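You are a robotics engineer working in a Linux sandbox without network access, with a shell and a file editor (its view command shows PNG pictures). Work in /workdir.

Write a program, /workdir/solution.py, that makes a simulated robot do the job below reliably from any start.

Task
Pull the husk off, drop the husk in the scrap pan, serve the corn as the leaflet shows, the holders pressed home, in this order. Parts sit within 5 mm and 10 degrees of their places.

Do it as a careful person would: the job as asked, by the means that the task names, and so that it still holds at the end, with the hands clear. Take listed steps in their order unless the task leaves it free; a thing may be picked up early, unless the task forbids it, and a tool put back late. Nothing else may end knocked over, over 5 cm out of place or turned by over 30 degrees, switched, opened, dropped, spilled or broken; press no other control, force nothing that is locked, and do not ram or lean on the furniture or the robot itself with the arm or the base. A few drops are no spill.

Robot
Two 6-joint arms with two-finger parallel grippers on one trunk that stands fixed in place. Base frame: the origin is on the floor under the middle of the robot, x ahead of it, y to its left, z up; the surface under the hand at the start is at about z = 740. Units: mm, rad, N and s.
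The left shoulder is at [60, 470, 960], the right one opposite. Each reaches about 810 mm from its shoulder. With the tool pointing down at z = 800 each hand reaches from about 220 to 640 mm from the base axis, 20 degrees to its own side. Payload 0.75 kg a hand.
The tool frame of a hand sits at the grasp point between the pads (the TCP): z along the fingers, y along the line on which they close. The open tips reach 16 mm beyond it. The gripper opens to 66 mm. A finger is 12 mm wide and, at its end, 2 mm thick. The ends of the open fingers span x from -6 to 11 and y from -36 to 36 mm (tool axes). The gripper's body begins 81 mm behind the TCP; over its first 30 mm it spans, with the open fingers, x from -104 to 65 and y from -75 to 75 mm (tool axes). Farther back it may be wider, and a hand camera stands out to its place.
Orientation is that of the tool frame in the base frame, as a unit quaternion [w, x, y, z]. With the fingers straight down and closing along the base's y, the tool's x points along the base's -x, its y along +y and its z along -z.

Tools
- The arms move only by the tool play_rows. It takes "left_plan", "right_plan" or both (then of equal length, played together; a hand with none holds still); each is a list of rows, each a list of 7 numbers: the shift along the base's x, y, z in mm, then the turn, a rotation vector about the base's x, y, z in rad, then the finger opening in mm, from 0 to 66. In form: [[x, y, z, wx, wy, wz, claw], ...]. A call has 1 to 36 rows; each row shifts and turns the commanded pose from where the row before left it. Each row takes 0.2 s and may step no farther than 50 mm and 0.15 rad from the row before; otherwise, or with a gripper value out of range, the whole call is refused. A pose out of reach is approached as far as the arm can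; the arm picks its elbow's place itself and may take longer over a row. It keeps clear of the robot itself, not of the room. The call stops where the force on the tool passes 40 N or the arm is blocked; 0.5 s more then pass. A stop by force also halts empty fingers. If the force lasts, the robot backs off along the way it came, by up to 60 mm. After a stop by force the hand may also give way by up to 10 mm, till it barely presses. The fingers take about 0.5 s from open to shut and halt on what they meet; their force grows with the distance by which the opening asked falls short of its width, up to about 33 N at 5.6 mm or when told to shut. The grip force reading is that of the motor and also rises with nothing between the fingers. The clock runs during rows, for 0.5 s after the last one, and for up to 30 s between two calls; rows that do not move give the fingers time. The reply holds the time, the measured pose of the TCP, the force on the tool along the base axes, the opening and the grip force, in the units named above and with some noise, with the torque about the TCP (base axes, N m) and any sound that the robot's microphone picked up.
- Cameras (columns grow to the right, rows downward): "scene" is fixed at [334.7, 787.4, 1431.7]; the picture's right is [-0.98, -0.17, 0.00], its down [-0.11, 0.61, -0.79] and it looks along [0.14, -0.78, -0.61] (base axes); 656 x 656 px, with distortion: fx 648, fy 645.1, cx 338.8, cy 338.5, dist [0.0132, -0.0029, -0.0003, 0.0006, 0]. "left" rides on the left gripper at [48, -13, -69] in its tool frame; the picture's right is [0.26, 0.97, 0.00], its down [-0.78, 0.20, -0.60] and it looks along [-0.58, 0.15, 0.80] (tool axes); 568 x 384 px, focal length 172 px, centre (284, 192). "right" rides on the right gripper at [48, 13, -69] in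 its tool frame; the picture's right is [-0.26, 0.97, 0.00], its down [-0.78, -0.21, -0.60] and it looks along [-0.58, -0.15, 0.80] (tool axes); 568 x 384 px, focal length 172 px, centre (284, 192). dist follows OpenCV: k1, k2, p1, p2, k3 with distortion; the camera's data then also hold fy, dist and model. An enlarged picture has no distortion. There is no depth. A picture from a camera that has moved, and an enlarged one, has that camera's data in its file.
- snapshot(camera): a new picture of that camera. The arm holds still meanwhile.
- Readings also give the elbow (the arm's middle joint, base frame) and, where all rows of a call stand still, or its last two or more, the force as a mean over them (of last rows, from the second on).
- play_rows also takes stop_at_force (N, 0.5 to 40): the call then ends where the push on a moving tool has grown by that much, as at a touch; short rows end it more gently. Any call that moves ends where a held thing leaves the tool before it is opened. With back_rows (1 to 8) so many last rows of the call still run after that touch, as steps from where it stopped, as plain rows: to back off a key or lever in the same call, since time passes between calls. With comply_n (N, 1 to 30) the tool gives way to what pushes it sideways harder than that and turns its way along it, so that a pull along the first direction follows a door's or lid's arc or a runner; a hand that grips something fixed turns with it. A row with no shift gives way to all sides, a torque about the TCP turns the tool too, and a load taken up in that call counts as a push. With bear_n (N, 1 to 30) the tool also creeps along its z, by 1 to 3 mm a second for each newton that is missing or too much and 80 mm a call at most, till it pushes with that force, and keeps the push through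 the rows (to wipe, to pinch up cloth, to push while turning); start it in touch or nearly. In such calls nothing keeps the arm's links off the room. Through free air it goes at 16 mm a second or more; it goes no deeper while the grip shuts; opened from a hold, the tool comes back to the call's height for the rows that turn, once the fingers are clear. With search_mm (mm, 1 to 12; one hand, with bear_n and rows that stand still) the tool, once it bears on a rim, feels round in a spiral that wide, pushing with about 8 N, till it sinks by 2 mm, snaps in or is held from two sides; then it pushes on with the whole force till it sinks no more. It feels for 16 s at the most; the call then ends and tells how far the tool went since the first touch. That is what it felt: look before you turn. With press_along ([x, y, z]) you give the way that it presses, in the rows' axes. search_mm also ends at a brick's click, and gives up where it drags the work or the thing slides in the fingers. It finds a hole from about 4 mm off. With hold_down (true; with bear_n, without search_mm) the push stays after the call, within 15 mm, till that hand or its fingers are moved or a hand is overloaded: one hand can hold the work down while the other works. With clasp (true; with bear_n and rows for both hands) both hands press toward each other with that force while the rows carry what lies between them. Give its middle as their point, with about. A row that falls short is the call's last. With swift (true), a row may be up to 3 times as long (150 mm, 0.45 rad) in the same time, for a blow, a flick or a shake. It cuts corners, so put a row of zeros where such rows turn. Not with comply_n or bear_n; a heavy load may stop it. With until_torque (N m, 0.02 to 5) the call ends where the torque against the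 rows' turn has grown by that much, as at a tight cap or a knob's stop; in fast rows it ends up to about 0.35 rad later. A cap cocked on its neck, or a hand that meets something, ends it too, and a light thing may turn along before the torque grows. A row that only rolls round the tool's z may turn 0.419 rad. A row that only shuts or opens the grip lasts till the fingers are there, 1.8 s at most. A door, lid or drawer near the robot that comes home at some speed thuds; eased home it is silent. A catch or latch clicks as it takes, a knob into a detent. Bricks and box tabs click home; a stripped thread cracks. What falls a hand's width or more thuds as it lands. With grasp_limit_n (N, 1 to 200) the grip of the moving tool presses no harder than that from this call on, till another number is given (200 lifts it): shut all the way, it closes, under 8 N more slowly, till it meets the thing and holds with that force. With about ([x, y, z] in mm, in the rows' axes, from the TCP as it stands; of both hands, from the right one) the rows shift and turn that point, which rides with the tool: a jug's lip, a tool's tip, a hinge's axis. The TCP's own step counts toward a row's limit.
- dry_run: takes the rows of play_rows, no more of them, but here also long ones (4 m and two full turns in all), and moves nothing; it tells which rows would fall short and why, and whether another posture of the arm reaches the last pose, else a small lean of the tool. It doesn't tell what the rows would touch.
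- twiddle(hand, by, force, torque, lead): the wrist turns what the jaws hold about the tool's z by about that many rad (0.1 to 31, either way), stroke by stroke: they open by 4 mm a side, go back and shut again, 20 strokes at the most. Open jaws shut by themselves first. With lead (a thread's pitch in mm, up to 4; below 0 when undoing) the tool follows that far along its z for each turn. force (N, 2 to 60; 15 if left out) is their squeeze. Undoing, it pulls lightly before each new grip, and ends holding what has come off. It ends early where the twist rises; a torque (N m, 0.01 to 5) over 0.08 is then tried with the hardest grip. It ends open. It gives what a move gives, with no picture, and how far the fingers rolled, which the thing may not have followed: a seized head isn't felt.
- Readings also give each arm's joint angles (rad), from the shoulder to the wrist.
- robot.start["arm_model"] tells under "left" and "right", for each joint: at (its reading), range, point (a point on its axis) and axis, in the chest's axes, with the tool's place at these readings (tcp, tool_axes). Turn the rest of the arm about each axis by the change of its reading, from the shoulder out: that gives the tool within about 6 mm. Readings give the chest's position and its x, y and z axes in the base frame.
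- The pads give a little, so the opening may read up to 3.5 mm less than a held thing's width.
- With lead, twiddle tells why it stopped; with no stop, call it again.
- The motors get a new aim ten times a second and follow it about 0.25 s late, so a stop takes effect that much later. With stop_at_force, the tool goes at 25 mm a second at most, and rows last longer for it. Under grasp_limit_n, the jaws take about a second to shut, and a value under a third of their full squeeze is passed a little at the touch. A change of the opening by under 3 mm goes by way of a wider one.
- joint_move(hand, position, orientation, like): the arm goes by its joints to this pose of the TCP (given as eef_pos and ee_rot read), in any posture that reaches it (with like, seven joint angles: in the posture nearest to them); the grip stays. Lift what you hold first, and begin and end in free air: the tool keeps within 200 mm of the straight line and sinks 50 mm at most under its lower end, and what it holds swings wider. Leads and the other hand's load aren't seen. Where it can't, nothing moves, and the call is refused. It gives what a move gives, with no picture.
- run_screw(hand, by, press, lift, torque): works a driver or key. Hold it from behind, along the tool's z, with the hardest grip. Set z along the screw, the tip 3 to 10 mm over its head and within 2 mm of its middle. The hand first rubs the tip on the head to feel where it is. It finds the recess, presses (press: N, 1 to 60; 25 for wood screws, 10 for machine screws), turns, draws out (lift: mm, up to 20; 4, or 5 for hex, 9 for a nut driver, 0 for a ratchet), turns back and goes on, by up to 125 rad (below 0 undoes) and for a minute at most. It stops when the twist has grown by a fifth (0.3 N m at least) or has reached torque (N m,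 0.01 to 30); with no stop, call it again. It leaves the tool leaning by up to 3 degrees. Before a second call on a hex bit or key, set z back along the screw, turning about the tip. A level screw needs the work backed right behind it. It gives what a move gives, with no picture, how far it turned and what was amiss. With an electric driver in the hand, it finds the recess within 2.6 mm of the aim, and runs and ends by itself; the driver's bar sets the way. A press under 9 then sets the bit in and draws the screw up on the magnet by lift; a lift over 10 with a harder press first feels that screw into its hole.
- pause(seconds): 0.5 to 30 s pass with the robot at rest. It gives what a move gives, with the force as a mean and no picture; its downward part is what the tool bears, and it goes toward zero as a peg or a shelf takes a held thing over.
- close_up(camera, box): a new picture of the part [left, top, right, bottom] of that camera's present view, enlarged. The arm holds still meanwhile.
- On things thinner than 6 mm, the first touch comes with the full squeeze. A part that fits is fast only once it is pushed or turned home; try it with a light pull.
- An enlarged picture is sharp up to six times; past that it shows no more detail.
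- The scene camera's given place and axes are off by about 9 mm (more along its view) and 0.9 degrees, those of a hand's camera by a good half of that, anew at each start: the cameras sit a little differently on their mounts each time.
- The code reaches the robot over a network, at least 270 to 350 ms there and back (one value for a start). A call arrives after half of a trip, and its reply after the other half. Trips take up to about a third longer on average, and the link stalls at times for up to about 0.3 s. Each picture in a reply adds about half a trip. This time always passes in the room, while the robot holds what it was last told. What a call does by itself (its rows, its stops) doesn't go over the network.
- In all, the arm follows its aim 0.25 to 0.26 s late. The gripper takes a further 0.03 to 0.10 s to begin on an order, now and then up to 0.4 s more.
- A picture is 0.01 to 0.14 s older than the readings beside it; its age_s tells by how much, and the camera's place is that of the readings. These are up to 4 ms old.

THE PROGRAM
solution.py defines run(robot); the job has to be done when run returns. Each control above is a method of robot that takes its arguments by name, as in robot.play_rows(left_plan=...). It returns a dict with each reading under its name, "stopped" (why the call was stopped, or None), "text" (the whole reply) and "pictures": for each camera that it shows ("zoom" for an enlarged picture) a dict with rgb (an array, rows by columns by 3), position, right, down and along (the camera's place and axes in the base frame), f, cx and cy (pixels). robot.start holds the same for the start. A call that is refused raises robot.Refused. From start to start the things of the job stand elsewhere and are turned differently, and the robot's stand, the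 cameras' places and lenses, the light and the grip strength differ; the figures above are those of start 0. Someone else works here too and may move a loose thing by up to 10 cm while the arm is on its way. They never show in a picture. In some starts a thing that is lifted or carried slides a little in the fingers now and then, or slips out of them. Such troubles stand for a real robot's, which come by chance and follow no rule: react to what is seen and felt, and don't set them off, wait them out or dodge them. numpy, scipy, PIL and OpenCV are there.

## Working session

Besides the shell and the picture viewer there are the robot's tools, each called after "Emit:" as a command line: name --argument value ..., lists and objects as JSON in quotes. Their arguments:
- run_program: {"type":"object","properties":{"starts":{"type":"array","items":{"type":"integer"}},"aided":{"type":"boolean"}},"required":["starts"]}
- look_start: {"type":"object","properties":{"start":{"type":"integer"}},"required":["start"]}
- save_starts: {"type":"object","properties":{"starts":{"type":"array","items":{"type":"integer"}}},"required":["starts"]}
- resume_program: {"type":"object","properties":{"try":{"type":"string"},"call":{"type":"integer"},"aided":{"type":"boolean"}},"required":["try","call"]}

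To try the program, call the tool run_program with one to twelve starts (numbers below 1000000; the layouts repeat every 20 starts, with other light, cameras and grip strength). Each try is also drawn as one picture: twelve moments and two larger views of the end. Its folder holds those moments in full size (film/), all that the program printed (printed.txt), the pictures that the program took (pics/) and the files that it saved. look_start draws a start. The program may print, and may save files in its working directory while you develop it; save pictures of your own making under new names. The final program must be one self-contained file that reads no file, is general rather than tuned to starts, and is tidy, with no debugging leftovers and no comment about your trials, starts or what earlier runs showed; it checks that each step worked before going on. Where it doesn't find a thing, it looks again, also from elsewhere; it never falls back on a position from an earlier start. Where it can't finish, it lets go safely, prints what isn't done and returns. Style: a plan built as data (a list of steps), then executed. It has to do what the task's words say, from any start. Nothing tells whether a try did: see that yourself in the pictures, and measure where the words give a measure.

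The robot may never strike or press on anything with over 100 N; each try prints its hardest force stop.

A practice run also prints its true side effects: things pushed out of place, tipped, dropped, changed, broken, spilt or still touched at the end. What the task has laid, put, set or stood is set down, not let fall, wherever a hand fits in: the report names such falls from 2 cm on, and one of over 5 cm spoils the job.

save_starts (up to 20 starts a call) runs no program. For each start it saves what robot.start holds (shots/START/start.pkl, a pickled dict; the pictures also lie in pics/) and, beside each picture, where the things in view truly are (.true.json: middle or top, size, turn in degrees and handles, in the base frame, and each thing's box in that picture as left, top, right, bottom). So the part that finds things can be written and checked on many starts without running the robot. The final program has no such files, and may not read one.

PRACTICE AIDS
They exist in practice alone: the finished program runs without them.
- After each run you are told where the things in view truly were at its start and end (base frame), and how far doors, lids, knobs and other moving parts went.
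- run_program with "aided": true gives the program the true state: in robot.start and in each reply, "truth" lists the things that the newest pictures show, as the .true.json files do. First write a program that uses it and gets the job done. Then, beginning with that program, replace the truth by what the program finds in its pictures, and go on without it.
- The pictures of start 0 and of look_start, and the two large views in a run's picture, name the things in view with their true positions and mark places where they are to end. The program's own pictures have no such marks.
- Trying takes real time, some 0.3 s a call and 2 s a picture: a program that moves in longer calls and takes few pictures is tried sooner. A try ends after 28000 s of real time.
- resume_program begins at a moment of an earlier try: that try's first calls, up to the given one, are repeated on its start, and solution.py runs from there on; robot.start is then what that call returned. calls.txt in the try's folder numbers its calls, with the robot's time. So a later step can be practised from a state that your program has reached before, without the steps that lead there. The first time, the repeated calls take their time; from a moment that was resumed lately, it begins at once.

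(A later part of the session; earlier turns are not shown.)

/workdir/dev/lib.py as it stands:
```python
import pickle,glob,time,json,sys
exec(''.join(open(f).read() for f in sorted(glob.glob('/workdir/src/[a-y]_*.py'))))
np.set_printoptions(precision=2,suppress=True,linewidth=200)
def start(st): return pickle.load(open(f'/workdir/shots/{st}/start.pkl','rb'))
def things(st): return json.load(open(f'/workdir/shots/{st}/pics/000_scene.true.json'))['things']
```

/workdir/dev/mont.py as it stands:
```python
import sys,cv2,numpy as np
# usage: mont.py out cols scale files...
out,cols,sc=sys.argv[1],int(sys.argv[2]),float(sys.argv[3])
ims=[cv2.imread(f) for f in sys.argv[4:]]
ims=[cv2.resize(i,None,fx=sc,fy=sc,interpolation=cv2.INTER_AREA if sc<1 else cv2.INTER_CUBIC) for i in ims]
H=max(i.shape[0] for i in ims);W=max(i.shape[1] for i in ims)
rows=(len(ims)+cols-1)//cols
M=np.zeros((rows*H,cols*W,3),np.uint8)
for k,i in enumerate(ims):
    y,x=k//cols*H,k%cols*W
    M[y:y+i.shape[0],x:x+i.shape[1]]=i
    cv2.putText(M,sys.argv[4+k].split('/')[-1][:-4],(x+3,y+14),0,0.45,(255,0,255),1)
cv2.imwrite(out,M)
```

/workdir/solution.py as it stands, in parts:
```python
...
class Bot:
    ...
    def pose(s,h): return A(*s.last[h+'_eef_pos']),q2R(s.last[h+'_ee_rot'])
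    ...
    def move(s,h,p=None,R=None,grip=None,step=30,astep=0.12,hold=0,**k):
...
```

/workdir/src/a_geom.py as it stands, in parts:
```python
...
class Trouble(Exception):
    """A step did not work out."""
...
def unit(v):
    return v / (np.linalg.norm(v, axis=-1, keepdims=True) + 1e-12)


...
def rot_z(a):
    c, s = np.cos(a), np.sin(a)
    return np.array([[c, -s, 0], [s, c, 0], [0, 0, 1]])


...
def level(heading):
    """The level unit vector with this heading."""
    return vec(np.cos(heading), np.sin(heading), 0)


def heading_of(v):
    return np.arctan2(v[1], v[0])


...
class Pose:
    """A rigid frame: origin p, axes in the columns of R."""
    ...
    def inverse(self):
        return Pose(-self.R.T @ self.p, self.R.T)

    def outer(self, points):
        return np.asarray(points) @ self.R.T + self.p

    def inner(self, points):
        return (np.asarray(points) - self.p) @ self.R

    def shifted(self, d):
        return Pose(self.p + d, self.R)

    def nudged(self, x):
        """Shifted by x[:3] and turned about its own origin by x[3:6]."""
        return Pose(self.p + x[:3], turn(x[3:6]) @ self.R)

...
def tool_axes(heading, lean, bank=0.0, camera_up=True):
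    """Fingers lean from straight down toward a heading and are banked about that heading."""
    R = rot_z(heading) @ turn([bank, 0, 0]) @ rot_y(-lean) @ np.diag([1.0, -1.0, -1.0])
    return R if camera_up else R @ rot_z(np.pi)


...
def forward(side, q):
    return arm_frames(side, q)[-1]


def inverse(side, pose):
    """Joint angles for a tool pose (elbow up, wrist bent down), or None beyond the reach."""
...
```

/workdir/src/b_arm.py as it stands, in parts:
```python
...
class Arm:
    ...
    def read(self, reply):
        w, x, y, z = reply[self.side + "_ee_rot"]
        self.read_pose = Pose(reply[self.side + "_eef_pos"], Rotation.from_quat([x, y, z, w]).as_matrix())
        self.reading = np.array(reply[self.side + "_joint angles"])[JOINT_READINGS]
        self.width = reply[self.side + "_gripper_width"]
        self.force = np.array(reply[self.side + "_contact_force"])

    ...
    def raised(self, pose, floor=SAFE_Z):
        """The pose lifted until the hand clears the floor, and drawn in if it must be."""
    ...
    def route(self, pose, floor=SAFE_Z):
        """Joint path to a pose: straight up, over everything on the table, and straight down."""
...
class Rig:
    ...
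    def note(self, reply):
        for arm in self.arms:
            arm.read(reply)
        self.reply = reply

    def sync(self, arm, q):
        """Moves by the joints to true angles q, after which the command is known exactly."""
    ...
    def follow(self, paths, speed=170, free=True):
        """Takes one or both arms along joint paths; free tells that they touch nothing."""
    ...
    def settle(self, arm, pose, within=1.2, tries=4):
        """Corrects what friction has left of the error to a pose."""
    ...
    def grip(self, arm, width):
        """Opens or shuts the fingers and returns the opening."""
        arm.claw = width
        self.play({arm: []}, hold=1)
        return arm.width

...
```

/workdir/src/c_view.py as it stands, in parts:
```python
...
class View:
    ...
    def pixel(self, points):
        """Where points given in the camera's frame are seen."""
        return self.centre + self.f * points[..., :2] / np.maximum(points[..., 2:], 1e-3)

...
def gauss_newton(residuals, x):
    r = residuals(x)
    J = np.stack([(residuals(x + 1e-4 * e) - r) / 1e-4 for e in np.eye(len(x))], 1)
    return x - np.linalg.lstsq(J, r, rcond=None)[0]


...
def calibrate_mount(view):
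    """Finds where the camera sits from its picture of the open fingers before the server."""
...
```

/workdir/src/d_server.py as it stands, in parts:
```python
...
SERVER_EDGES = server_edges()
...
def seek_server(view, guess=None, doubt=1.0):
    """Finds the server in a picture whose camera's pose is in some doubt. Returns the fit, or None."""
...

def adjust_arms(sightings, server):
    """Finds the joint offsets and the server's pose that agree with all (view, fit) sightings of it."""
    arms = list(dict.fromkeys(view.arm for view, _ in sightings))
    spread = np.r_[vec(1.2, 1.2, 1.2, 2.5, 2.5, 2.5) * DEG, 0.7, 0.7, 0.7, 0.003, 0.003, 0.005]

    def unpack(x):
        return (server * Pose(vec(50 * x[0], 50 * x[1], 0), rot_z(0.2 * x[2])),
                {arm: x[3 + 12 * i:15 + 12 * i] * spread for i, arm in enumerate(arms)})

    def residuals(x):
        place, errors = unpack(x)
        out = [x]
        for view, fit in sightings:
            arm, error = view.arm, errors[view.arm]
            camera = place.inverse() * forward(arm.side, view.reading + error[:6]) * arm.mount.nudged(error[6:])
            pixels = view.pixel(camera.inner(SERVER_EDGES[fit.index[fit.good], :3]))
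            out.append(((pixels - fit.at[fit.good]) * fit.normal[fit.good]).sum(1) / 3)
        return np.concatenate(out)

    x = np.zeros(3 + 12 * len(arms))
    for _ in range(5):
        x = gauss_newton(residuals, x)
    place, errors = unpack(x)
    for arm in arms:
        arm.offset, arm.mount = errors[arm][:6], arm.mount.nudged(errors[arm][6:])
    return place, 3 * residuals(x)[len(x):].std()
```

```bash
cd /workdir; python3 - <<'E'
s=open('src/d_server.py').read()
i=s.index('def adjust_arms')
s=s[:i]+'''def adjust_arms(sightings, server):
    """The joint offsets, mount errors and server's pose that agree with all (view, fit) sightings of it.

    Also returns by how many pixels each sighting is missed."""
    arms = list(dict.fromkeys(view.arm for view, _ in sightings))
    spread = np.r_[vec(1.2, 1.2, 1.2, 2.5, 2.5, 2.5) * DEG, 0.7, 0.7, 0.7, 0.003, 0.003, 0.005]

    def unpack(x):
        return (server * Pose(vec(50 * x[0], 50 * x[1], 0), rot_z(0.2 * x[2])),
                {arm: x[3 + 12 * i:15 + 12 * i] * spread for i, arm in enumerate(arms)})

    def misses(x):
        place, errors = unpack(x)
        for view, fit in sightings:
            arm, error = view.arm, errors[view.arm]
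            camera = place.inverse() * forward(arm.side, view.reading + error[:6]) * arm.mount.nudged(error[6:])
            pixels = view.pixel(camera.inner(SERVER_EDGES[fit.index[fit.good], :3]))
            yield ((pixels - fit.at[fit.good]) * fit.normal[fit.good]).sum(1)

    x = np.zeros(3 + 12 * len(arms))
    for _ in range(5):
        x = gauss_newton(lambda x: np.concatenate([3 * x, *misses(x)]), x)
    return *unpack(x), np.array([np.sqrt(np.mean(miss ** 2)) for miss in misses(x)])
'''
open('src/d_server.py','w').write(s)
E
cat > src/m_survey.py <<'E'


# ---------------------------------------------------------------- getting ready

INWARD = {"left": -1, "right": 1}      # the way along y in which each hand faces the other


def park_pose(arm):
    return Pose(vec(330, -330 * INWARD[arm.side], 990), tool_axes(np.pi, 0))


def viewpoint(arm, target, heading, lean, roll, distance):
    """A pose that has the target in the free part of the hand's picture; angles in degrees, as for the right hand."""
    m = INWARD[arm.side]
    R = tool_axes(m * heading * DEG, lean * DEG) @ rot_z(m * roll * DEG)
    sight = R @ arm.mount.R @ unit(vec(0, -0.35, 1))
    return arm.raised(Pose(target - distance * sight - R @ arm.mount.p, R))


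def first_sight(rig, arm, server):
    """Looks over the middle of the table until the server is seen."""
    spots = [vec(440, y, TABLE) for y in (0, -90, 90, 0)]
    for target, distance in zip(([server.p] if server else []) + spots, (300, 300, 330, 330, 380)):
        rig.go(arm, viewpoint(arm, target, 90, 35, 0, distance))
        fit = seek_server(rig.look(arm))
        if fit:
            return fit.server
    raise Trouble("the server was not found")


def find_mount(rig, arm, server):
    for shift in (-45, -20, -70):
        above = server.outer([shift, -10 * INWARD[arm.side], 120])
        rig.go(arm, arm.raised(Pose(above, tool_axes(INWARD[arm.side] * 90 * DEG, 35 * DEG))))
        mount = calibrate_mount(rig.look(arm, (194, 100, 374, 222)))
        if mount:
            return mount
    raise Trouble(f"the {arm.side} camera does not see its fingers")


def calibrate(rig):
    """Measures the joint offsets and camera mounts of both arms against the server, and returns its pose."""
    server, sightings = None, []
    for arm in rig.arms:
        server = first_sight(rig, arm, server)
        arm.mount = find_mount(rig, arm, server)
        for angles in ((90, 30, -10, 260), (110, 55, -60, 270), (-30, 40, 90, 270), (30, 40, 0, 270)):
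            rig.go(arm, viewpoint(arm, server.p, *angles))
            view = rig.look(arm)
            fit = seek_server(view, server)
            if fit:
                sightings.append((view, fit))
        rig.go(arm, park_pose(arm))
    while all(sum(view.arm is arm for view, _ in sightings) >= 3 for arm in rig.arms):
        server, errors, misses = adjust_arms(sightings, server)
        log("calibration", misses, [round(f.share, 2) for _, f in sightings])
        if misses.max() < 1.3:
            for arm in rig.arms:
                arm.offset, arm.mount = errors[arm][:6], arm.mount.nudged(errors[arm][6:])
            return server
        del sightings[misses.argmax()]
    raise Trouble("the views of the server do not agree")
E
cat > dev/dbg.py <<'E'


# ---- development harness
import pickle, time
np.set_printoptions(precision=2, suppress=True, linewidth=200)
G = {}
def log(*a): print(f"[{G['rig'].reply['clock'] if 'rig' in G and hasattr(G['rig'],'reply') else 0:.0f}s #{G.get('calls',0)}]", *a)
class Tap:
    def __init__(s, r): s.r = r; s.start = r.start; s.Refused = r.Refused; G['truth'] = r.start.get('truth')
    def __getattr__(s, n):
        def f(**k):
            out = getattr(s.r, n)(**k); G['calls'] = G.get('calls', 0) + 1
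            if out.get('truth'): G['truth'] = out['truth']
            if out.get('stopped'): log('STOPPED', n, out['stopped'])
            t = out.get('text', '')
            for line in t.splitlines():
                if any(w in line.lower() for w in ('sound', 'hear', 'click', 'thud', 'short', 'microphone')): log('TEXT', line[:300])
            return out
        return f
_look = Rig.look
def look(rig, arm=None, box=None, tag=None):
    v = _look(rig, arm, box); n = G['pic'] = G.get('pic', 0) + 1
    import inspect
    tag = tag or inspect.stack()[1].function
    name = f"v{n:03d}_{arm.side if arm else 'scene'}_{tag}"
    cv2.imwrite(name + '.png', v.rgb[:, :, ::-1])
    d = dict(f=v.f, centre=v.centre, p=v.pose.p, R=v.pose.R, truth=G.get('truth'), side=arm and arm.side, call=G.get('calls'),
             arms={a.side: dict(reading=a.reading, offset=a.offset, mp=a.mount.p, mR=a.mount.R, width=a.width) for a in rig.arms},
             server=G.get('server') and (G['server'].p, G['server'].R))
    pickle.dump(d, open(name + '.pkl', 'wb')); v.name = name
    return v
Rig.look = look
def show(arm, tag=''):
    log(tag, arm.side, 'p', arm.pose.p.round(1), 'F', arm.force, 'w', arm.width, G['rig'].reply.get(arm.side + '_gripper_force'))
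def truth(name):
    T = G['truth']; T = T['things'] if isinstance(T, dict) else T
    return [t for t in T if t['name'] == name]
def state_line(rig):
    return 'STATE ' + repr({a.side: [x.tolist() for x in (a.offset, a.mount.p, a.mount.R, a.command, a.drift, a.way)] + [a.claw, a.load] for a in rig.arms} | {'server': [G['server'].p.tolist(), G['server'].R.tolist()]})
def begin(robot):
    rig = G['rig'] = Rig(Tap(robot))
    for arm in rig.arms: rig.sync(arm, inverse(arm.side, park_pose(arm)))
    G['server'] = calibrate(rig)
    t = truth('corn server')[0]; log('server', G['server'].p, heading_of(G['server'].R[:, 0]) / DEG, t['centre'], t['yaw'] + 90)
    open('state.txt', 'a').write(f"{G['calls']} " + state_line(rig) + '\n')
    return rig
E
cat > dev/x1.py <<'E'
def axis_of(t):
    d = level(t['yaw'] * DEG); return d if d[1] > 0 else -d
def run(robot):
    rig = begin(robot); L, Rr = rig.arms; server = G['server']
    for a in ((-90, 20, 0, 260), (90, 20, 0, 260)):
        rig.go(L, viewpoint(L, vec(420, 290, 770), *a)); rig.look(L, tag='board')
    cob = min(truth('trimmed cob'), key=lambda t: t['centre'][0]); d = axis_of(cob); log(cob, truth('husk'))
    g = Pose(vec(*cob['centre']) - 55 * d - 3 * UP, tool_axes(heading_of(d), 20 * DEG))
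    pre = g.shifted(-70 * g.R[:, 2])
    rig.go(L, pre); rig.look(L, tag='pre'); rig.move(L, g.shifted(-30 * g.R[:, 2])); rig.settle(L, g.shifted(-30 * g.R[:, 2])); rig.look(L, tag='near')
    rig.move(L, g, speed=60); rig.settle(L, g); show(L, 'at'); rig.grip(L, 0); show(L, 'shut'); rig.look(L, tag='shut')
    L.load = .2
    rig.move(L, g.shifted(120 * UP), speed=80); show(L, 'lifted'); rig.look(L, tag='lifted'); rig.look(tag='lifted'); log(truth('husk'), truth('trimmed cob'))
    H = Pose(vec(400, 70, 900), tool_axes(-90 * DEG, 20 * DEG))
    rig.follow({L: L.route(H, 880)}); rig.settle(L, H); show(L, 'turned'); rig.look(L, tag='turned'); rig.look(tag='turned'); log(truth('husk'), truth('trimmed cob'))
    h = truth('husk')[0]
    g2 = Pose(vec(*h['centre']) + [0, 0, -2], tool_axes(90 * DEG, 35 * DEG)); pre = g2.shifted(-70 * g2.R[:, 2])
    rig.go(Rr, pre); rig.look(Rr, tag='pre'); rig.move(Rr, g2, speed=60); rig.settle(Rr, g2); rig.look(Rr, tag='at'); rig.grip(Rr, 0); show(Rr, 'shut'); rig.look(tag='both')
    pl, pr = L.pose, Rr.pose
    for mm in (5, 10, 15, 20, 30, 45, 60, 80):
        rig.follow({L: L.line(pl.shifted([0, mm, 0])), Rr: Rr.line(pr.shifted([0, -mm, 0]))}, 60, False); show(L, mm); show(Rr, mm)
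    rig.look(tag='pulled'); log(truth('husk'), truth('trimmed cob')); rig.look(L, tag='pulled'); rig.look(Rr, tag='pulled')
E
cat > dev/mk.sh <<'E'
#!/bin/bash
cd /workdir; cat src/[a-y]_*.py dev/dbg.py "$@" > solution.py; python3 -m py_compile solution.py && wc -l solution.py
E
chmod +x dev/mk.sh; dev/mk.sh dev/x1.py
```

```text
821 solution.py
```

Emit:
run_program --starts '[0,2]' --aided true

```text
start 0: the program ran to its end; ended at 140 s after 68 calls; force stops 0; side effects: cob is still touched; cob/husk is still touched; picture: runs/007_start0/film.png
truly, at the start (base frame, mm): husk middle [330.0, 315.0, 778.0], turned -91.0 degrees; scrap pan inside top [529.0, -292.0, 744.0], turned 90.0 degrees; corn server middle [456.0, -31.0, 749.0], turned -87.0 degrees; trimmed cob middle [330.0, 248.0, 778.0], turned 91.0 degrees; trimmed cob middle [407.0, 257.0, 774.0], turned -95.0 degrees; trimmed cob middle [484.0, 257.0, 774.0], turned -95.0 degrees; trimmed cob middle [561.0, 257.0, 774.0], turned -96.0 degrees; butter crock middle [373.0, -386.0, 770.0], turned -94.0 degrees; corn holder middle [364.0, -182.0, 786.0], turned -94.0 degrees; corn holder middle [360.0, -228.0, 786.0], turned -94.0 degrees; corn holder middle [357.0, -274.0, 786.0], turned -94.0 degrees; corn holder middle [354.0, -319.0, 786.0], turned -94.0 degrees; corn holder middle [412.0, -185.0, 786.0], turned -94.0 degrees; corn holder middle [408.0, -231.0, 786.0], turned -94.0 degrees; corn holder middle [405.0, -277.0, 786.0], turned -94.0 degrees; corn holder middle [402.0, -323.0, 786.0], turned -94.0 degrees
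truly, at the end (base frame, mm): husk middle [388.0, -133.0, 907.0], turned 95.0 degrees; scrap pan inside top [529.0, -292.0, 744.0], turned 90.0 degrees; corn server middle [456.0, -31.0, 749.0], turned -87.0 degrees; trimmed cob middle [393.0, 94.0, 907.0], turned 97.0 degrees; trimmed cob middle [407.0, 257.0, 774.0], turned -59.0 degrees; trimmed cob middle [484.0, 257.0, 774.0], turned -59.0 degrees; trimmed cob middle [561.0, 257.0, 774.0], turned -59.0 degrees; butter crock middle [373.0, -386.0, 770.0], turned -94.0 degrees; corn holder middle [364.0, -182.0, 786.0], turned -94.0 degrees; corn holder middle [354.0, -319.0, 786.0], turned -94.0 degrees; corn holder middle [408.0, -231.0, 786.0], turned -94.0 degrees; corn holder middle [405.0, -277.0, 786.0], turned -94.0 degrees; corn holder middle [402.0, -323.0, 786.0], turned -94.0 degrees; holder board middle [380.0, -288.0, 758.0], turned -94.0 degrees; cob board middle [445.0, 295.0, 748.0], turned -90.0 degrees; scrap pan middle [529.0, -292.0, 765.0], turned -90.0 degrees
 905.0], 'size': [44.0, 44.0, 150.0], 'yaw': 100.0, 'tilt': 89, 'foot_top_z': [881.0, 928.0]}, {'name': 'trimmed cob', 'centre': [407.0, 257.0, 774.0], 'size': [44.0, 44.0, 150.0], 'yaw': -59.0, 'tilt': 90, 'foot_top_z': [752.0, 796.0]}, {'name': 'trimmed cob', 'centre': [484.0, 257.0, 774.0], 'size': [44.0, 44.0, 150.0], 'yaw': -59.0, 'tilt': 90, 'foot_top_z': [752.0, 796.0]}, {'name': 'trimmed cob', 'centre': [561.0, 257.0, 774.0], 'size': [44.0, 44.0, 150.0], 'yaw': -59.0, 'tilt': 90, 'foot_top_z': [752.0, 796.0]}]
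[126s #56] shut right p [393.9 -52.6 904.8] F [ 6.   4.  -0.6] w 51.7 32.8
[126s #58] TEXT heard: pop
[128s #58] 5 left p [397.7  72.6 900.3] F [ 4.6 -5.3 -2.1] w 41.7 32.6
[128s #58] 5 right p [392.7 -57.2 905.2] F [4.4 5.1 0.4] w 51.7 33.4
[129s #59] 10 left p [396.7  78.9 900.8] F [ 5.  -6.2 -4.1] w 41.7 32.7
[129s #59] 10 right p [391.4 -61.3 905.1] F [ 3.   4.2 -0.5] w 51.7 33.1
[131s #60] 15 left p [396.9  83.  901.2] F [ 6.5 -5.5 -2.5] w 41.7 32.7
[131s #60] 15 right p [391.8 -66.8 905. ] F [ 4.9  3.5 -0.3] w 51.7 32.5
[132s #61] 20 left p [397.1  90.2 901.2] F [ 1.2 -2.2 -3.9] w 41.7 32.1
[132s #61] 20 right p [391.1 -71.8 904.4] F [4.6 4.3 0.3] w 51.7 32.9
[134s #62] 30 left p [398.4  98.  901. ] F [ 5.8 -6.  -3.7] w 41.7 32.4
[134s #62] 30 right p [392.7 -80.3 906.2] F [ 4.6  3.3 -0.1] w 51.7 33.4
[135s #63] 45 left p [399.5 113.4 900.3] F [ 5.4 -5.5 -2.9] w 41.7 32.8
[135s #63] 45 right p [393.1 -95.5 906. ] F [5.2 3.7 0.2] w 51.7 33.2
[137s #64] 60 left p [398.8 128.1 901.8] F [ 4.8 -4.2 -3.1] w 41.7 32.7
[137s #64] 60 right p [ 393.  -112.3  904.2] F [ 4.9  4.  -0.1] w 51.7 33.0
[139s #65] 80 left p [398.5 148.7 901.6] F [ 5.4 -4.5 -3.1] w 41.7 33.1
[139s #65] 80 right p [ 391.7 -132.4  905.1] F [ 3.6  3.2 -0.6] w 51.7 32.9
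[139s #66] [{'name': 'husk', 'centre': [388.0, -132.0, 907.0], 'size': [53.0, 53.0, 204.0], 'yaw': 96.0, 'tilt': 88, 'foot_top_z': [878.0, 937.0]}] [{'name': 'trimmed cob', 'centre': [393.0, 94.0, 907.0], 'size': [44.0, 44.0, 150.0], 'yaw': 98.0, 'tilt': 89, 'foot_top_z': [883.0, 930.0]}, {'name': 'trimmed cob', 'centre': [407.0, 257.0, 774.0], 'size': [44.0, 44.0, 150.0], 'yaw': -59.0, 'tilt': 90, 'foot_top_z': [752.0, 796.0]}, {'name': 'trimmed cob', 'centre': [484.0, 257.0, 774.0], 'size': [44.0, 44.0, 150.0], 'yaw': -59.0, 'tilt': 90, 'foot_top_z': [752.0, 796.0]}, {'name': 'trimmed cob', 'centre': [561.0, 257.0, 774.0], 'size': [44.0, 44.0, 150.0], 'yaw': -59.0, 'tilt': 90, 'foot_top_z': [752.0, 796.0]}]

start 2: the program ran to its end; ended at 152 s after 73 calls; force stops 0; side effects: cob is still touched; cob/husk is still touched; picture: runs/007_start2/film.png
truly, at the start (base frame, mm): husk middle [330.0, 315.0, 778.0], turned -91.0 degrees; scrap pan inside top [524.0, -285.0, 744.0], turned 92.0 degrees; corn server middle [433.0, 5.0, 749.0], turned -88.0 degrees; trimmed cob middle [330.0, 248.0, 778.0], turned 91.0 degrees; trimmed cob middle [407.0, 257.0, 774.0], turned -95.0 degrees; trimmed cob middle [484.0, 257.0, 774.0], turned -95.0 degrees; trimmed cob middle [561.0, 257.0, 774.0], turned -96.0 degrees; butter crock middle [368.0, -376.0, 770.0], turned -89.0 degrees; corn holder middle [340.0, -173.0, 786.0], turned -89.0 degrees; corn holder middle [341.0, -219.0, 786.0], turned -89.0 degrees; corn holder middle [341.0, -265.0, 786.0], turned -89.0 degrees; corn holder middle [342.0, -311.0, 786.0], turned -89.0 degrees; corn holder middle [388.0, -172.0, 786.0], turned -89.0 degrees; corn holder middle [389.0, -218.0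, 786.0], turned -89.0 degrees; corn holder middle [389.0, -264.0, 786.0], turned -89.0 degrees; corn holder middle [390.0, -310.0, 786.0], turned -89.0 degrees
truly, at the end (base frame, mm): husk middle [399.0, -130.0, 842.0], turned -93.0 degrees; scrap pan inside top [524.0, -285.0, 744.0], turned 92.0 degrees; corn server middle [433.0, 5.0, 749.0], turned -88.0 degrees; trimmed cob middle [404.0, 83.0, 887.0], turned -98.0 degrees; trimmed cob middle [407.0, 257.0, 774.0], turned -51.0 degrees; trimmed cob middle [484.0, 257.0, 774.0], turned -51.0 degrees; trimmed cob middle [561.0, 257.0, 774.0], turned -51.0 degrees; corn holder middle [340.0, -173.0, 786.0], turned -89.0 degrees; corn holder middle [341.0, -219.0, 786.0], turned -89.0 degrees; corn holder middle [341.0, -265.0, 786.0], turned -89.0 degrees; corn holder middle [342.0, -311.0, 786.0], turned -89.0 degrees; corn holder middle [387.0, -220.0, 787.0], turned -90.0 degrees; corn holder middle [389.0, -264.0, 786.0], turned -89.0 degrees; corn holder middle [390.0, -310.0, 786.0], turned -89.0 degrees; holder board middle [366.0, -278.0, 758.0], turned -89.0 degrees; scrap pan middle [524.0, -285.0, 765.0], turned -88.0 degrees
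': [44.0, 44.0, 150.0], 'yaw': -96.0, 'tilt': 120, 'foot_top_z': [822.0, 937.0]}, {'name': 'trimmed cob', 'centre': [407.0, 257.0, 774.0], 'size': [44.0, 44.0, 150.0], 'yaw': -51.0, 'tilt': 90, 'foot_top_z': [752.0, 796.0]}, {'name': 'trimmed cob', 'centre': [484.0, 257.0, 774.0], 'size': [44.0, 44.0, 150.0], 'yaw': -51.0, 'tilt': 90, 'foot_top_z': [752.0, 796.0]}, {'name': 'trimmed cob', 'centre': [561.0, 257.0, 774.0], 'size': [44.0, 44.0, 150.0], 'yaw': -51.0, 'tilt': 90, 'foot_top_z': [752.0, 796.0]}]
[136s #61] shut right p [403.5 -52.6 844.5] F [-2.6 -2.4 -0.5] w 51.9 33.3
[138s #63] 5 left p [398.   70.6 902.2] F [ 5.9 -9.5 -3.6] w 40.6 32.8
[138s #63] 5 right p [401.2 -53.3 847.3] F [ 3.7  6.4 -3. ] w 51.9 32.9
[138s #64] TEXT heard: pop
[140s #64] 10 left p [396.4  76.2 903.6] F [ 4.7 -7.3 -2.4] w 40.6 32.9
[140s #64] 10 right p [399.5 -58.9 845.1] F [ 2.6  5.7 -3.6] w 51.9 32.5
[142s #65] 15 left p [394.2  78.  904.4] F [ 3.  -7.5 -1.5] w 40.6 33.5
[142s #65] 15 right p [397.  -63.4 843.8] F [ 4.4  6.3 -4.3] w 51.9 33.1
[143s #66] 20 left p [397.   82.9 904.8] F [ 3.  -7.  -1.5] w 40.6 32.8
[143s #66] 20 right p [400.1 -70.4 843.5] F [ 3.9  5.6 -4.5] w 51.9 33.1
[145s #67] 30 left p [396.9  94.9 904.5] F [ 3.9 -6.1 -1.5] w 40.6 32.9
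[145s #67] 30 right p [400.  -79.9 843.3] F [ 4.   4.5 -3.7] w 51.9 33.1
[146s #68] 45 left p [396.1 107.7 904.5] F [ 2.4 -6.  -3. ] w 40.6 32.9
[146s #68] 45 right p [399.3 -95.1 843.1] F [ 4.8  5.4 -4.4] w 51.9 32.6
[148s #69] 60 left p [397.7 126.5 903.4] F [ 4.1 -5.1 -1.1] w 40.6 33.0
[148s #69] 60 right p [ 400.2 -113.1  843.6] F [ 5.   3.9 -3.6] w 51.9 33.1
[150s #70] 80 left p [400.4 151.4 900.5] F [ 4.5 -3.5 -3.3] w 40.6 32.7
[150s #70] 80 right p [ 400.8 -132.2  843.5] F [ 3.4  3.3 -1.8] w 51.7 32.8
[150s #71] [{'name': 'husk', 'centre': [399.0, -130.0, 842.0], 'size': [53.0, 53.0, 204.0], 'yaw': -93.0, 'tilt': 103, 'foot_top_z': [794.0, 891.0]}] [{'name': 'trimmed cob', 'centre': [404.0, 82.0, 887.0], 'size': [44.0, 44.0, 150.0], 'yaw': -98.0, 'tilt': 113, 'foot_top_z': [836.0, 937.0]}, {'name': 'trimmed cob', 'centre': [407.0, 257.0, 774.0], 'size': [44.0, 44.0, 150.0], 'yaw': -51.0, 'tilt': 90, 'foot_top_z': [752.0, 796.0]}, {'name': 'trimmed cob', 'centre': [484.0, 257.0, 774.0], 'size': [44.0, 44.0, 150.0], 'yaw': -51.0, 'tilt': 90, 'foot_top_z': [752.0, 796.0]}, {'name': 'trimmed cob', 'centre': [561.0, 257.0, 774.0], 'size': [44.0, 44.0, 150.0], 'yaw': -51.0, 'tilt': 90, 'foot_top_z': [752.0, 796.0]}]
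```

```bash
cd /workdir; for s in 0 2; do cut -c1-330 runs/007_start$s/printed.txt | head -14; done; ls runs/007_start2; cd runs; python3 ../dev/mont.py ../dev/m1.png 3 1 007_start{0,2}/v*_left_{near,shut,lifted}.png 007_start{0,2}/v*_right_{pre,at,pulled}.png
```

```text
[71s #28] calibration [0.48 0.45 0.43 0.31 0.33 0.35 0.29] [np.float64(0.71), np.float64(0.62), np.float64(0.74), np.float64(0.8), np.float64(0.72), np.float64(0.66), np.float64(0.74)]
[71s #28] server [458.68 -31.34 740.  ] 2.84387215119699 [456.0, -31.0, 749.0] 3.0
[83s #32] {'name': 'trimmed cob', 'centre': [330.0, 248.0, 778.0], 'size': [44.0, 44.0, 150.0], 'yaw': 91.0, 'tilt': 90, 'foot_top_z': [756.0, 800.0]} [{'name': 'husk', 'centre': [330.0, 315.0, 778.0], 'size': [53.0, 53.0, 204.0], 'yaw': -91.0, 'tilt': 90, 'foot_top_z': [752.0, 805.0]}]
[96s #38] at left p [330.4 193.7 775.4] F [ 0.3 -0.2  0.8] w 66.0 0.1
[98s #39] shut left p [330.  195.6 772.3] F [ 0.2 -2.   3.1] w 41.8 32.8
[101s #41] lifted left p [330.1 194.5 894.2] F [-0.8  0.7 -6. ] w 41.7 32.9
[101s #43] [{'name': 'husk', 'centre': [329.0, 315.0, 900.0], 'size': [53.0, 53.0, 204.0], 'yaw': -145.0, 'tilt': 90, 'foot_top_z': [874.0, 926.0]}] [{'name': 'trimmed cob', 'centre': [328.0, 248.0, 900.0], 'size': [44.0, 44.0, 150.0], 'yaw': -141.0, 'tilt': 90, 'foot_top_z': [878.0, 922.0]}, {'name': 'trimmed cob', 'centre': [4
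[114s #48] turned left p [399.3  68.8 898.9] F [ 4.9 -3.3 -3.8] w 41.7 32.4
[114s #50] [{'name': 'husk', 'centre': [393.0, -52.0, 906.0], 'size': [53.0, 53.0, 204.0], 'yaw': 100.0, 'tilt': 89, 'foot_top_z': [877.0, 935.0]}] [{'name': 'trimmed cob', 'centre': [395.0, 15.0, 905.0], 'size': [44.0, 44.0, 150.0], 'yaw': 100.0, 'tilt': 89, 'foot_top_z': [881.0, 928.0]}, {'name': 'trimmed cob', 'centre': [407.
[126s #56] shut right p [393.9 -52.6 904.8] F [ 6.   4.  -0.6] w 51.7 32.8
[126s #58] TEXT heard: pop
[128s #58] 5 left p [397.7  72.6 900.3] F [ 4.6 -5.3 -2.1] w 41.7 32.6
[128s #58] 5 right p [392.7 -57.2 905.2] F [4.4 5.1 0.4] w 51.7 33.4
[129s #59] 10 left p [396.7  78.9 900.8] F [ 5.  -6.2 -4.1] w 41.7 32.7
[79s #32] calibration [0.46 0.46 0.41 0.49 0.48 0.44 0.67 0.49] [np.float64(0.79), np.float64(0.75), np.float64(0.76), np.float64(0.82), np.float64(0.79), np.float64(0.76), np.float64(0.78), np.float64(0.81)]
[79s #32] server [432.54  14.15 740.  ] 3.398712625952887 [433.0, 5.0, 749.0] 2.0
[91s #36] {'name': 'trimmed cob', 'centre': [330.0, 248.0, 778.0], 'size': [44.0, 44.0, 150.0], 'yaw': 91.0, 'tilt': 90, 'foot_top_z': [756.0, 800.0]} [{'name': 'husk', 'centre': [330.0, 315.0, 778.0], 'size': [53.0, 53.0, 204.0], 'yaw': -91.0, 'tilt': 90, 'foot_top_z': [752.0, 805.0]}]
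[111s #47] at left p [330.8 193.3 774.2] F [ 2.4 -3.7 -2.6] w 66.0 0.1
[112s #48] shut left p [328.8 194.3 774.3] F [-0.2  0.7 -0.1] w 41.1 33.5
[116s #50] lifted left p [329.  191.7 895.3] F [ 0.3 -0.4 -5.6] w 41.0 33.1
[116s #52] [{'name': 'husk', 'centre': [327.0, 290.0, 823.0], 'size': [53.0, 53.0, 204.0], 'yaw': 87.0, 'tilt': 130, 'foot_top_z': [736.0, 911.0]}] [{'name': 'trimmed cob', 'centre': [330.0, 239.0, 867.0], 'size': [44.0, 44.0, 150.0], 'yaw': 87.0, 'tilt': 130, 'foot_top_z': [800.0, 933.0]}, {'name': 'trimmed cob', 'centre': [407
[125s #54] turned left p [399.3  69.9 900.2] F [-4.6  4.6 -2.9] w 40.6 32.7
[125s #56] [{'name': 'husk', 'centre': [402.0, -54.0, 846.0], 'size': [53.0, 53.0, 204.0], 'yaw': -96.0, 'tilt': 120, 'foot_top_z': [771.0, 921.0]}] [{'name': 'trimmed cob', 'centre': [402.0, 4.0, 880.0], 'size': [44.0, 44.0, 150.0], 'yaw': -96.0, 'tilt': 120, 'foot_top_z': [822.0, 937.0]}, {'name': 'trimmed cob', 'centre': [407
[136s #61] shut right p [403.5 -52.6 844.5] F [-2.6 -2.4 -0.5] w 51.9 33.3
[138s #63] 5 left p [398.   70.6 902.2] F [ 5.9 -9.5 -3.6] w 40.6 32.8
[138s #63] 5 right p [401.2 -53.3 847.3] F [ 3.7  6.4 -3. ] w 51.9 32.9
[138s #64] TEXT heard: pop
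[140s #64] 10 left p [396.4  76.2 903.6] F [ 4.7 -7.3 -2.4] w 40.6 32.9
calls.txt
film
film.png
pics
printed.txt
solution.py
state.txt
v001_left_first_sight.pkl
v001_left_first_sight.png
v002_left_find_mount.pkl
v002_left_find_mount.png
v003_left_calibrate.pkl
v003_left_calibrate.png
v004_left_calibrate.pkl
v004_left_calibrate.png
v005_left_calibrate.pkl
v005_left_calibrate.png
v006_left_calibrate.pkl
v006_left_calibrate.png
v007_right_first_sight.pkl
v007_right_first_sight.png
v008_right_first_sight.pkl
v008_right_first_sight.png
v009_right_first_sight.pkl
v009_right_first_sight.png
v010_right_find_mount.pkl
v010_right_find_mount.png
v011_right_calibrate.pkl
v011_right_calibrate.png
v012_right_calibrate.pkl
v012_right_calibrate.png
v013_right_calibrate.pkl
v013_right_calibrate.png
v014_right_calibrate.pkl
v014_right_calibrate.png
v015_left_board.pkl
v015_left_board.png
v016_left_board.pkl
v016_left_board.png
v017_left_pre.pkl
v017_left_pre.png
v018_left_near.pkl
v018_left_near.png
v019_left_shut.pkl
v019_left_shut.png
v020_left_lifted.pkl
v020_left_lifted.png
v021_scene_lifted.pkl
v021_scene_lifted.png
v022_left_turned.pkl
v022_left_turned.png
v023_scene_turned.pkl
v023_scene_turned.png
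v024_right_pre.pkl
v024_right_pre.png
v025_right_at.pkl
v025_right_at.png
v026_scene_both.pkl
v026_scene_both.png
v027_scene_pulled.pkl
v027_scene_pulled.png
v028_left_pulled.pkl
v028_left_pulled.png
v029_right_pulled.pkl
v029_right_pulled.png
```

View /workdir/runs/007_start2/film.png

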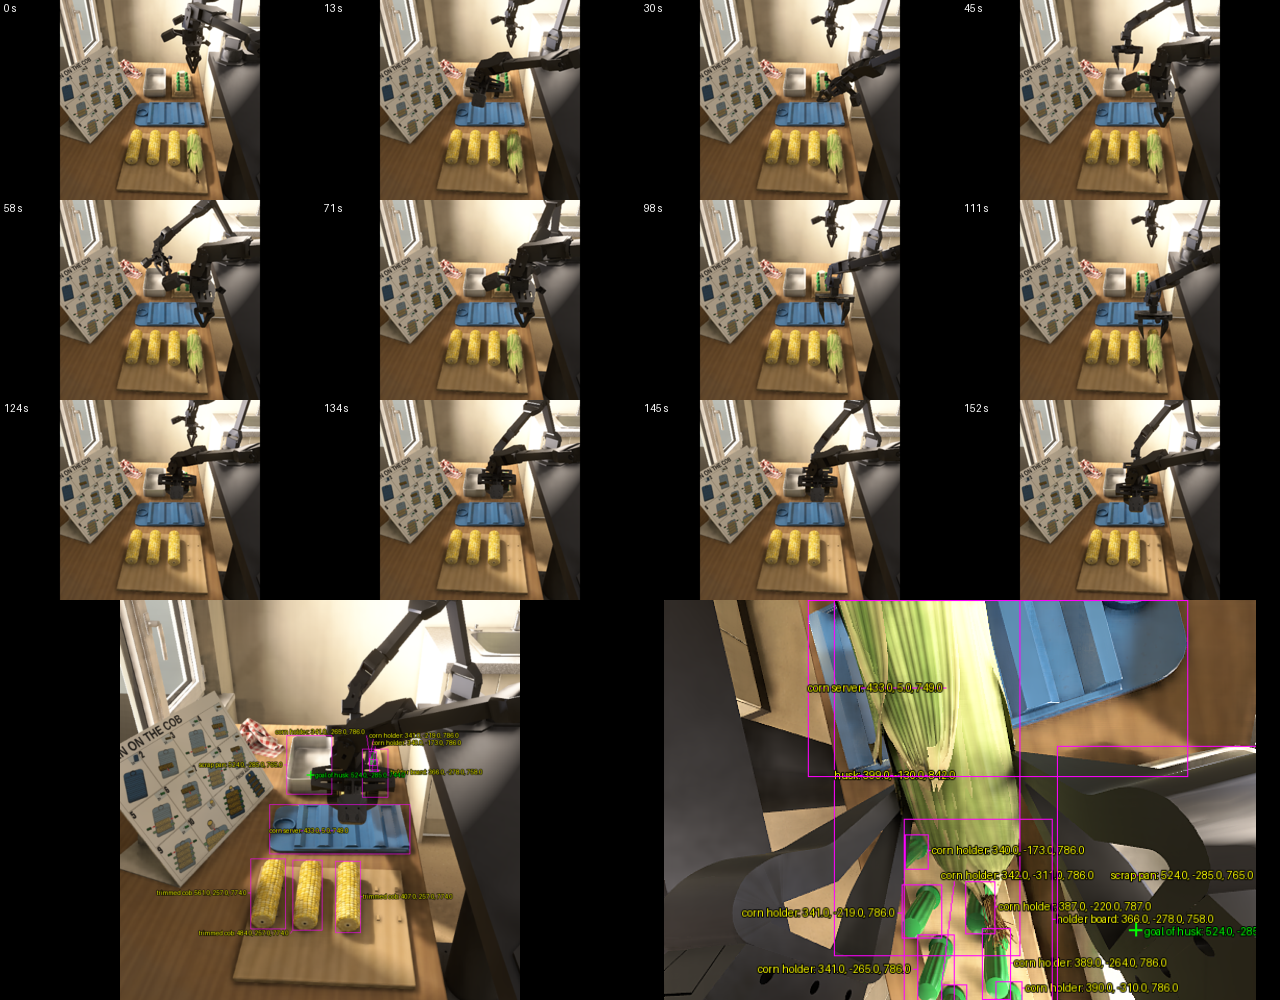

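View /workdir/dev/m1.png

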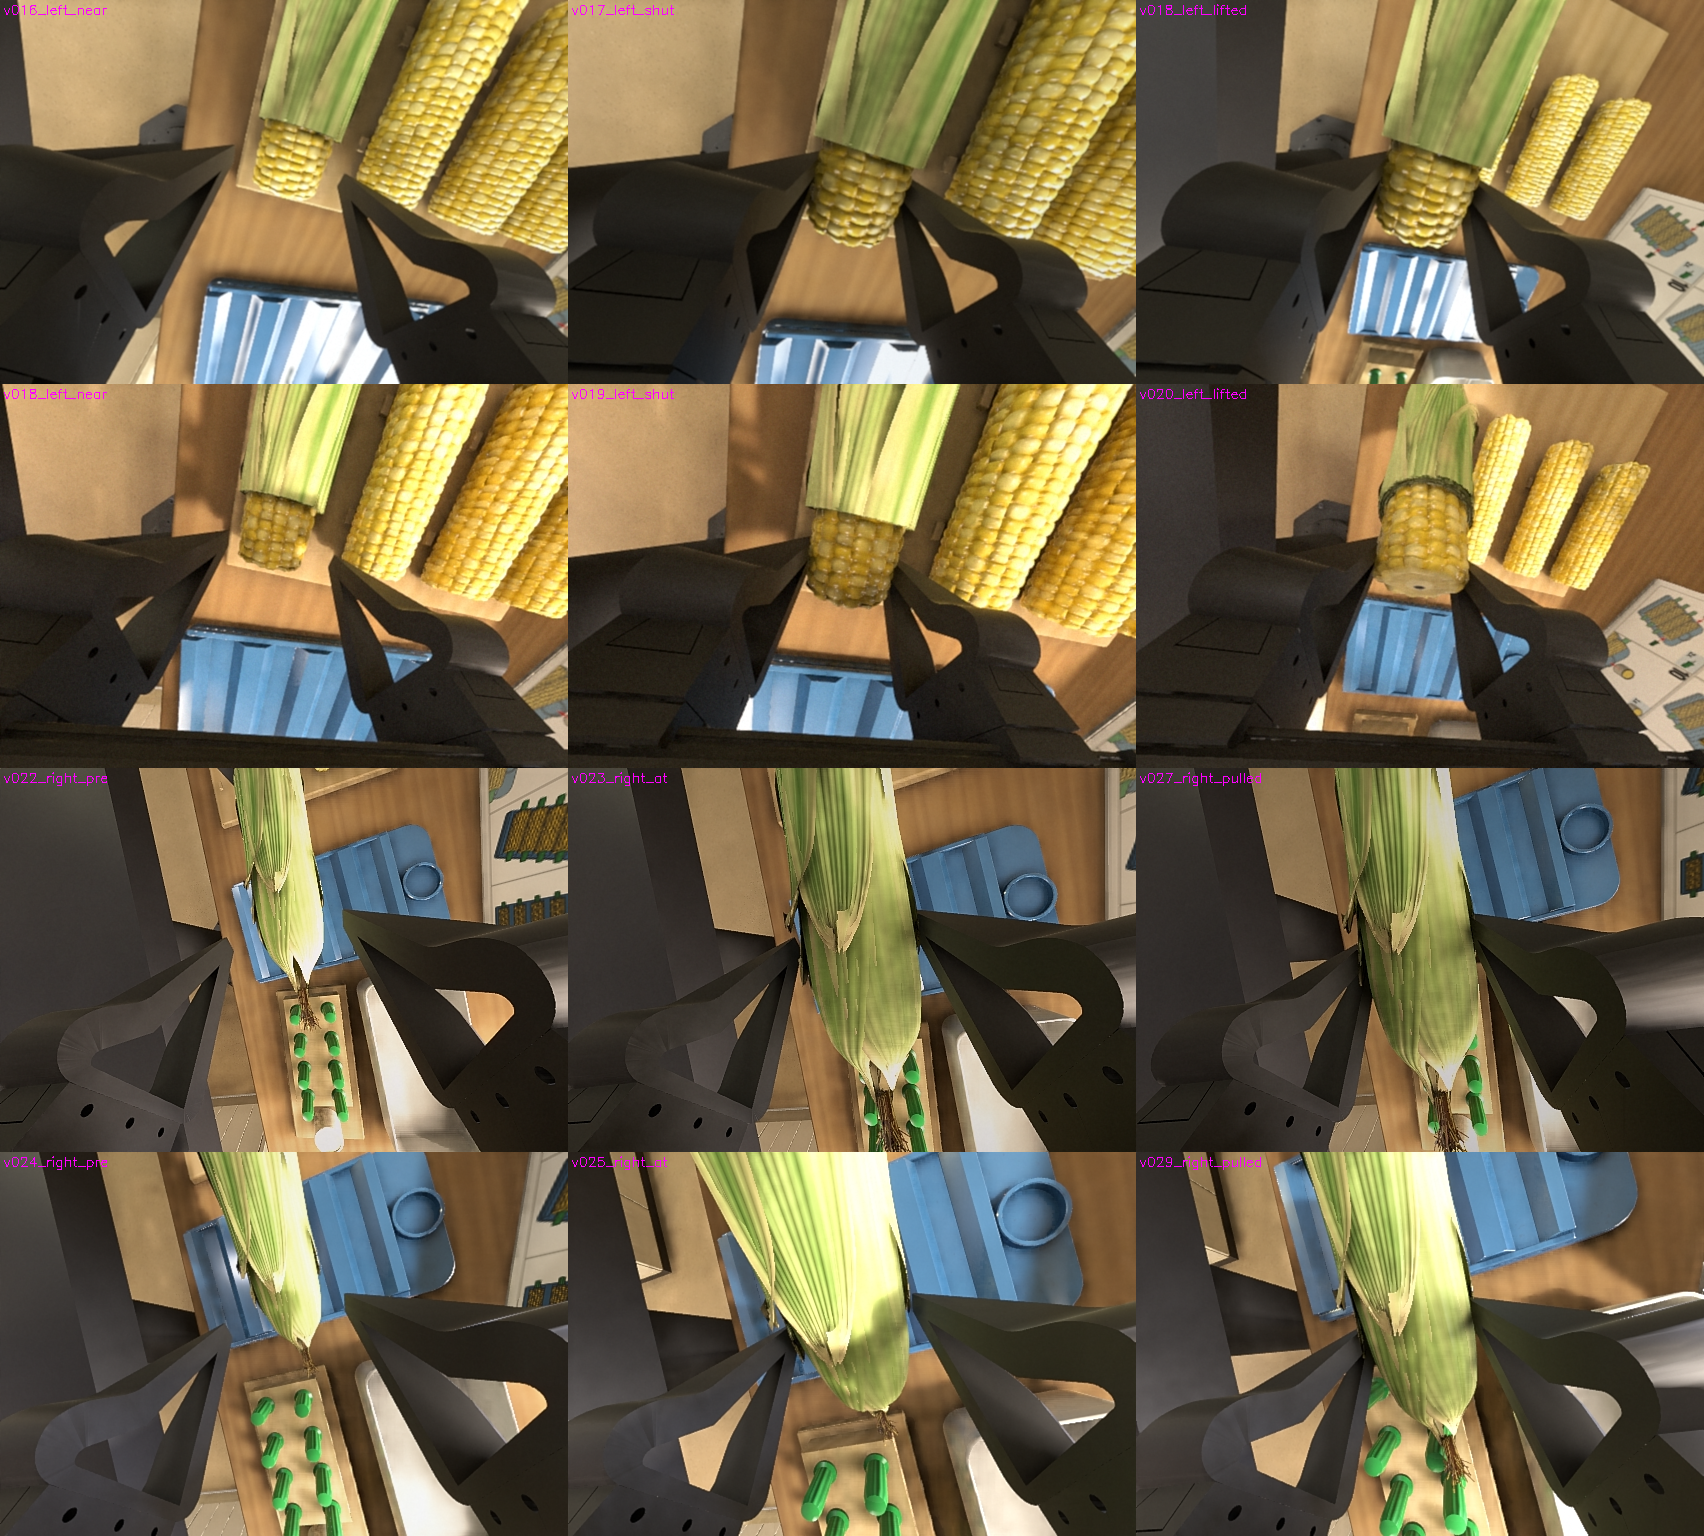

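```bash
cd /workdir; cat > dev/x2.py <<'E'
def axis_of(t):
    d = level(t['yaw'] * DEG); return d if d[1] > 0 else -d
def run(robot):
    import os; log(os.getcwd(), os.path.exists('/workdir/dev/lib.py'))
    rig = begin(robot); L, Rr = rig.arms; server = G['server']
    cob0 = min([t for t in robot.start['truth'] if t['name']=='trimmed cob'], key=lambda t: t['centre'][0]); d = axis_of(cob0)
    for lean, up, back, dz in ((20, True, 55, -3), (20, True, 55, 4), (38, True, 53, 0), (50, False, 53, 0), (50, False, 50, -4)):
        rig.go(L, viewpoint(L, vec(380, 270, 770), -90, 20, 0, 220)); rig.look(L, tag='board')
        cob = min(truth('trimmed cob'), key=lambda t: t['centre'][0])
        g = Pose(vec(*cob['centre']) - back * d + dz * UP, tool_axes(heading_of(d), lean * DEG, 0, up))
        pre = g.shifted(50 * UP)
        rig.go(L, pre); rig.move(L, g, speed=60); rig.settle(L, g); show(L, 'at')
        rig.note(rig.robot.play_rows(left_plan=[[0] * 6 + [0]], grasp_limit_n=200)); L.claw = 0; show(L, 'shut')
        L.load = .2
        rig.move(L, g.shifted(25 * UP), speed=50); rig.look(L, tag='lifted'); out = [truth('husk')[0]['tilt']]
        for f in (26, 21, 17, 13, 10):
            if abs(out[-1] - 90) > 4: break
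            rig.note(rig.robot.play_rows(left_plan=[[0] * 6 + [0]] * 4, grasp_limit_n=f)); rig.look(L, tag='lim'); out.append(truth('husk')[0]['tilt'])
        log('RESULT', lean, up, back, dz, out, L.width, rig.reply['left_gripper_force'])
        rig.move(L, g, speed=50, free=False); L.load = 0; rig.grip(L, 66); rig.move(L, pre)
E
dev/mk.sh dev/x2.py
```

```text
819 solution.py
```

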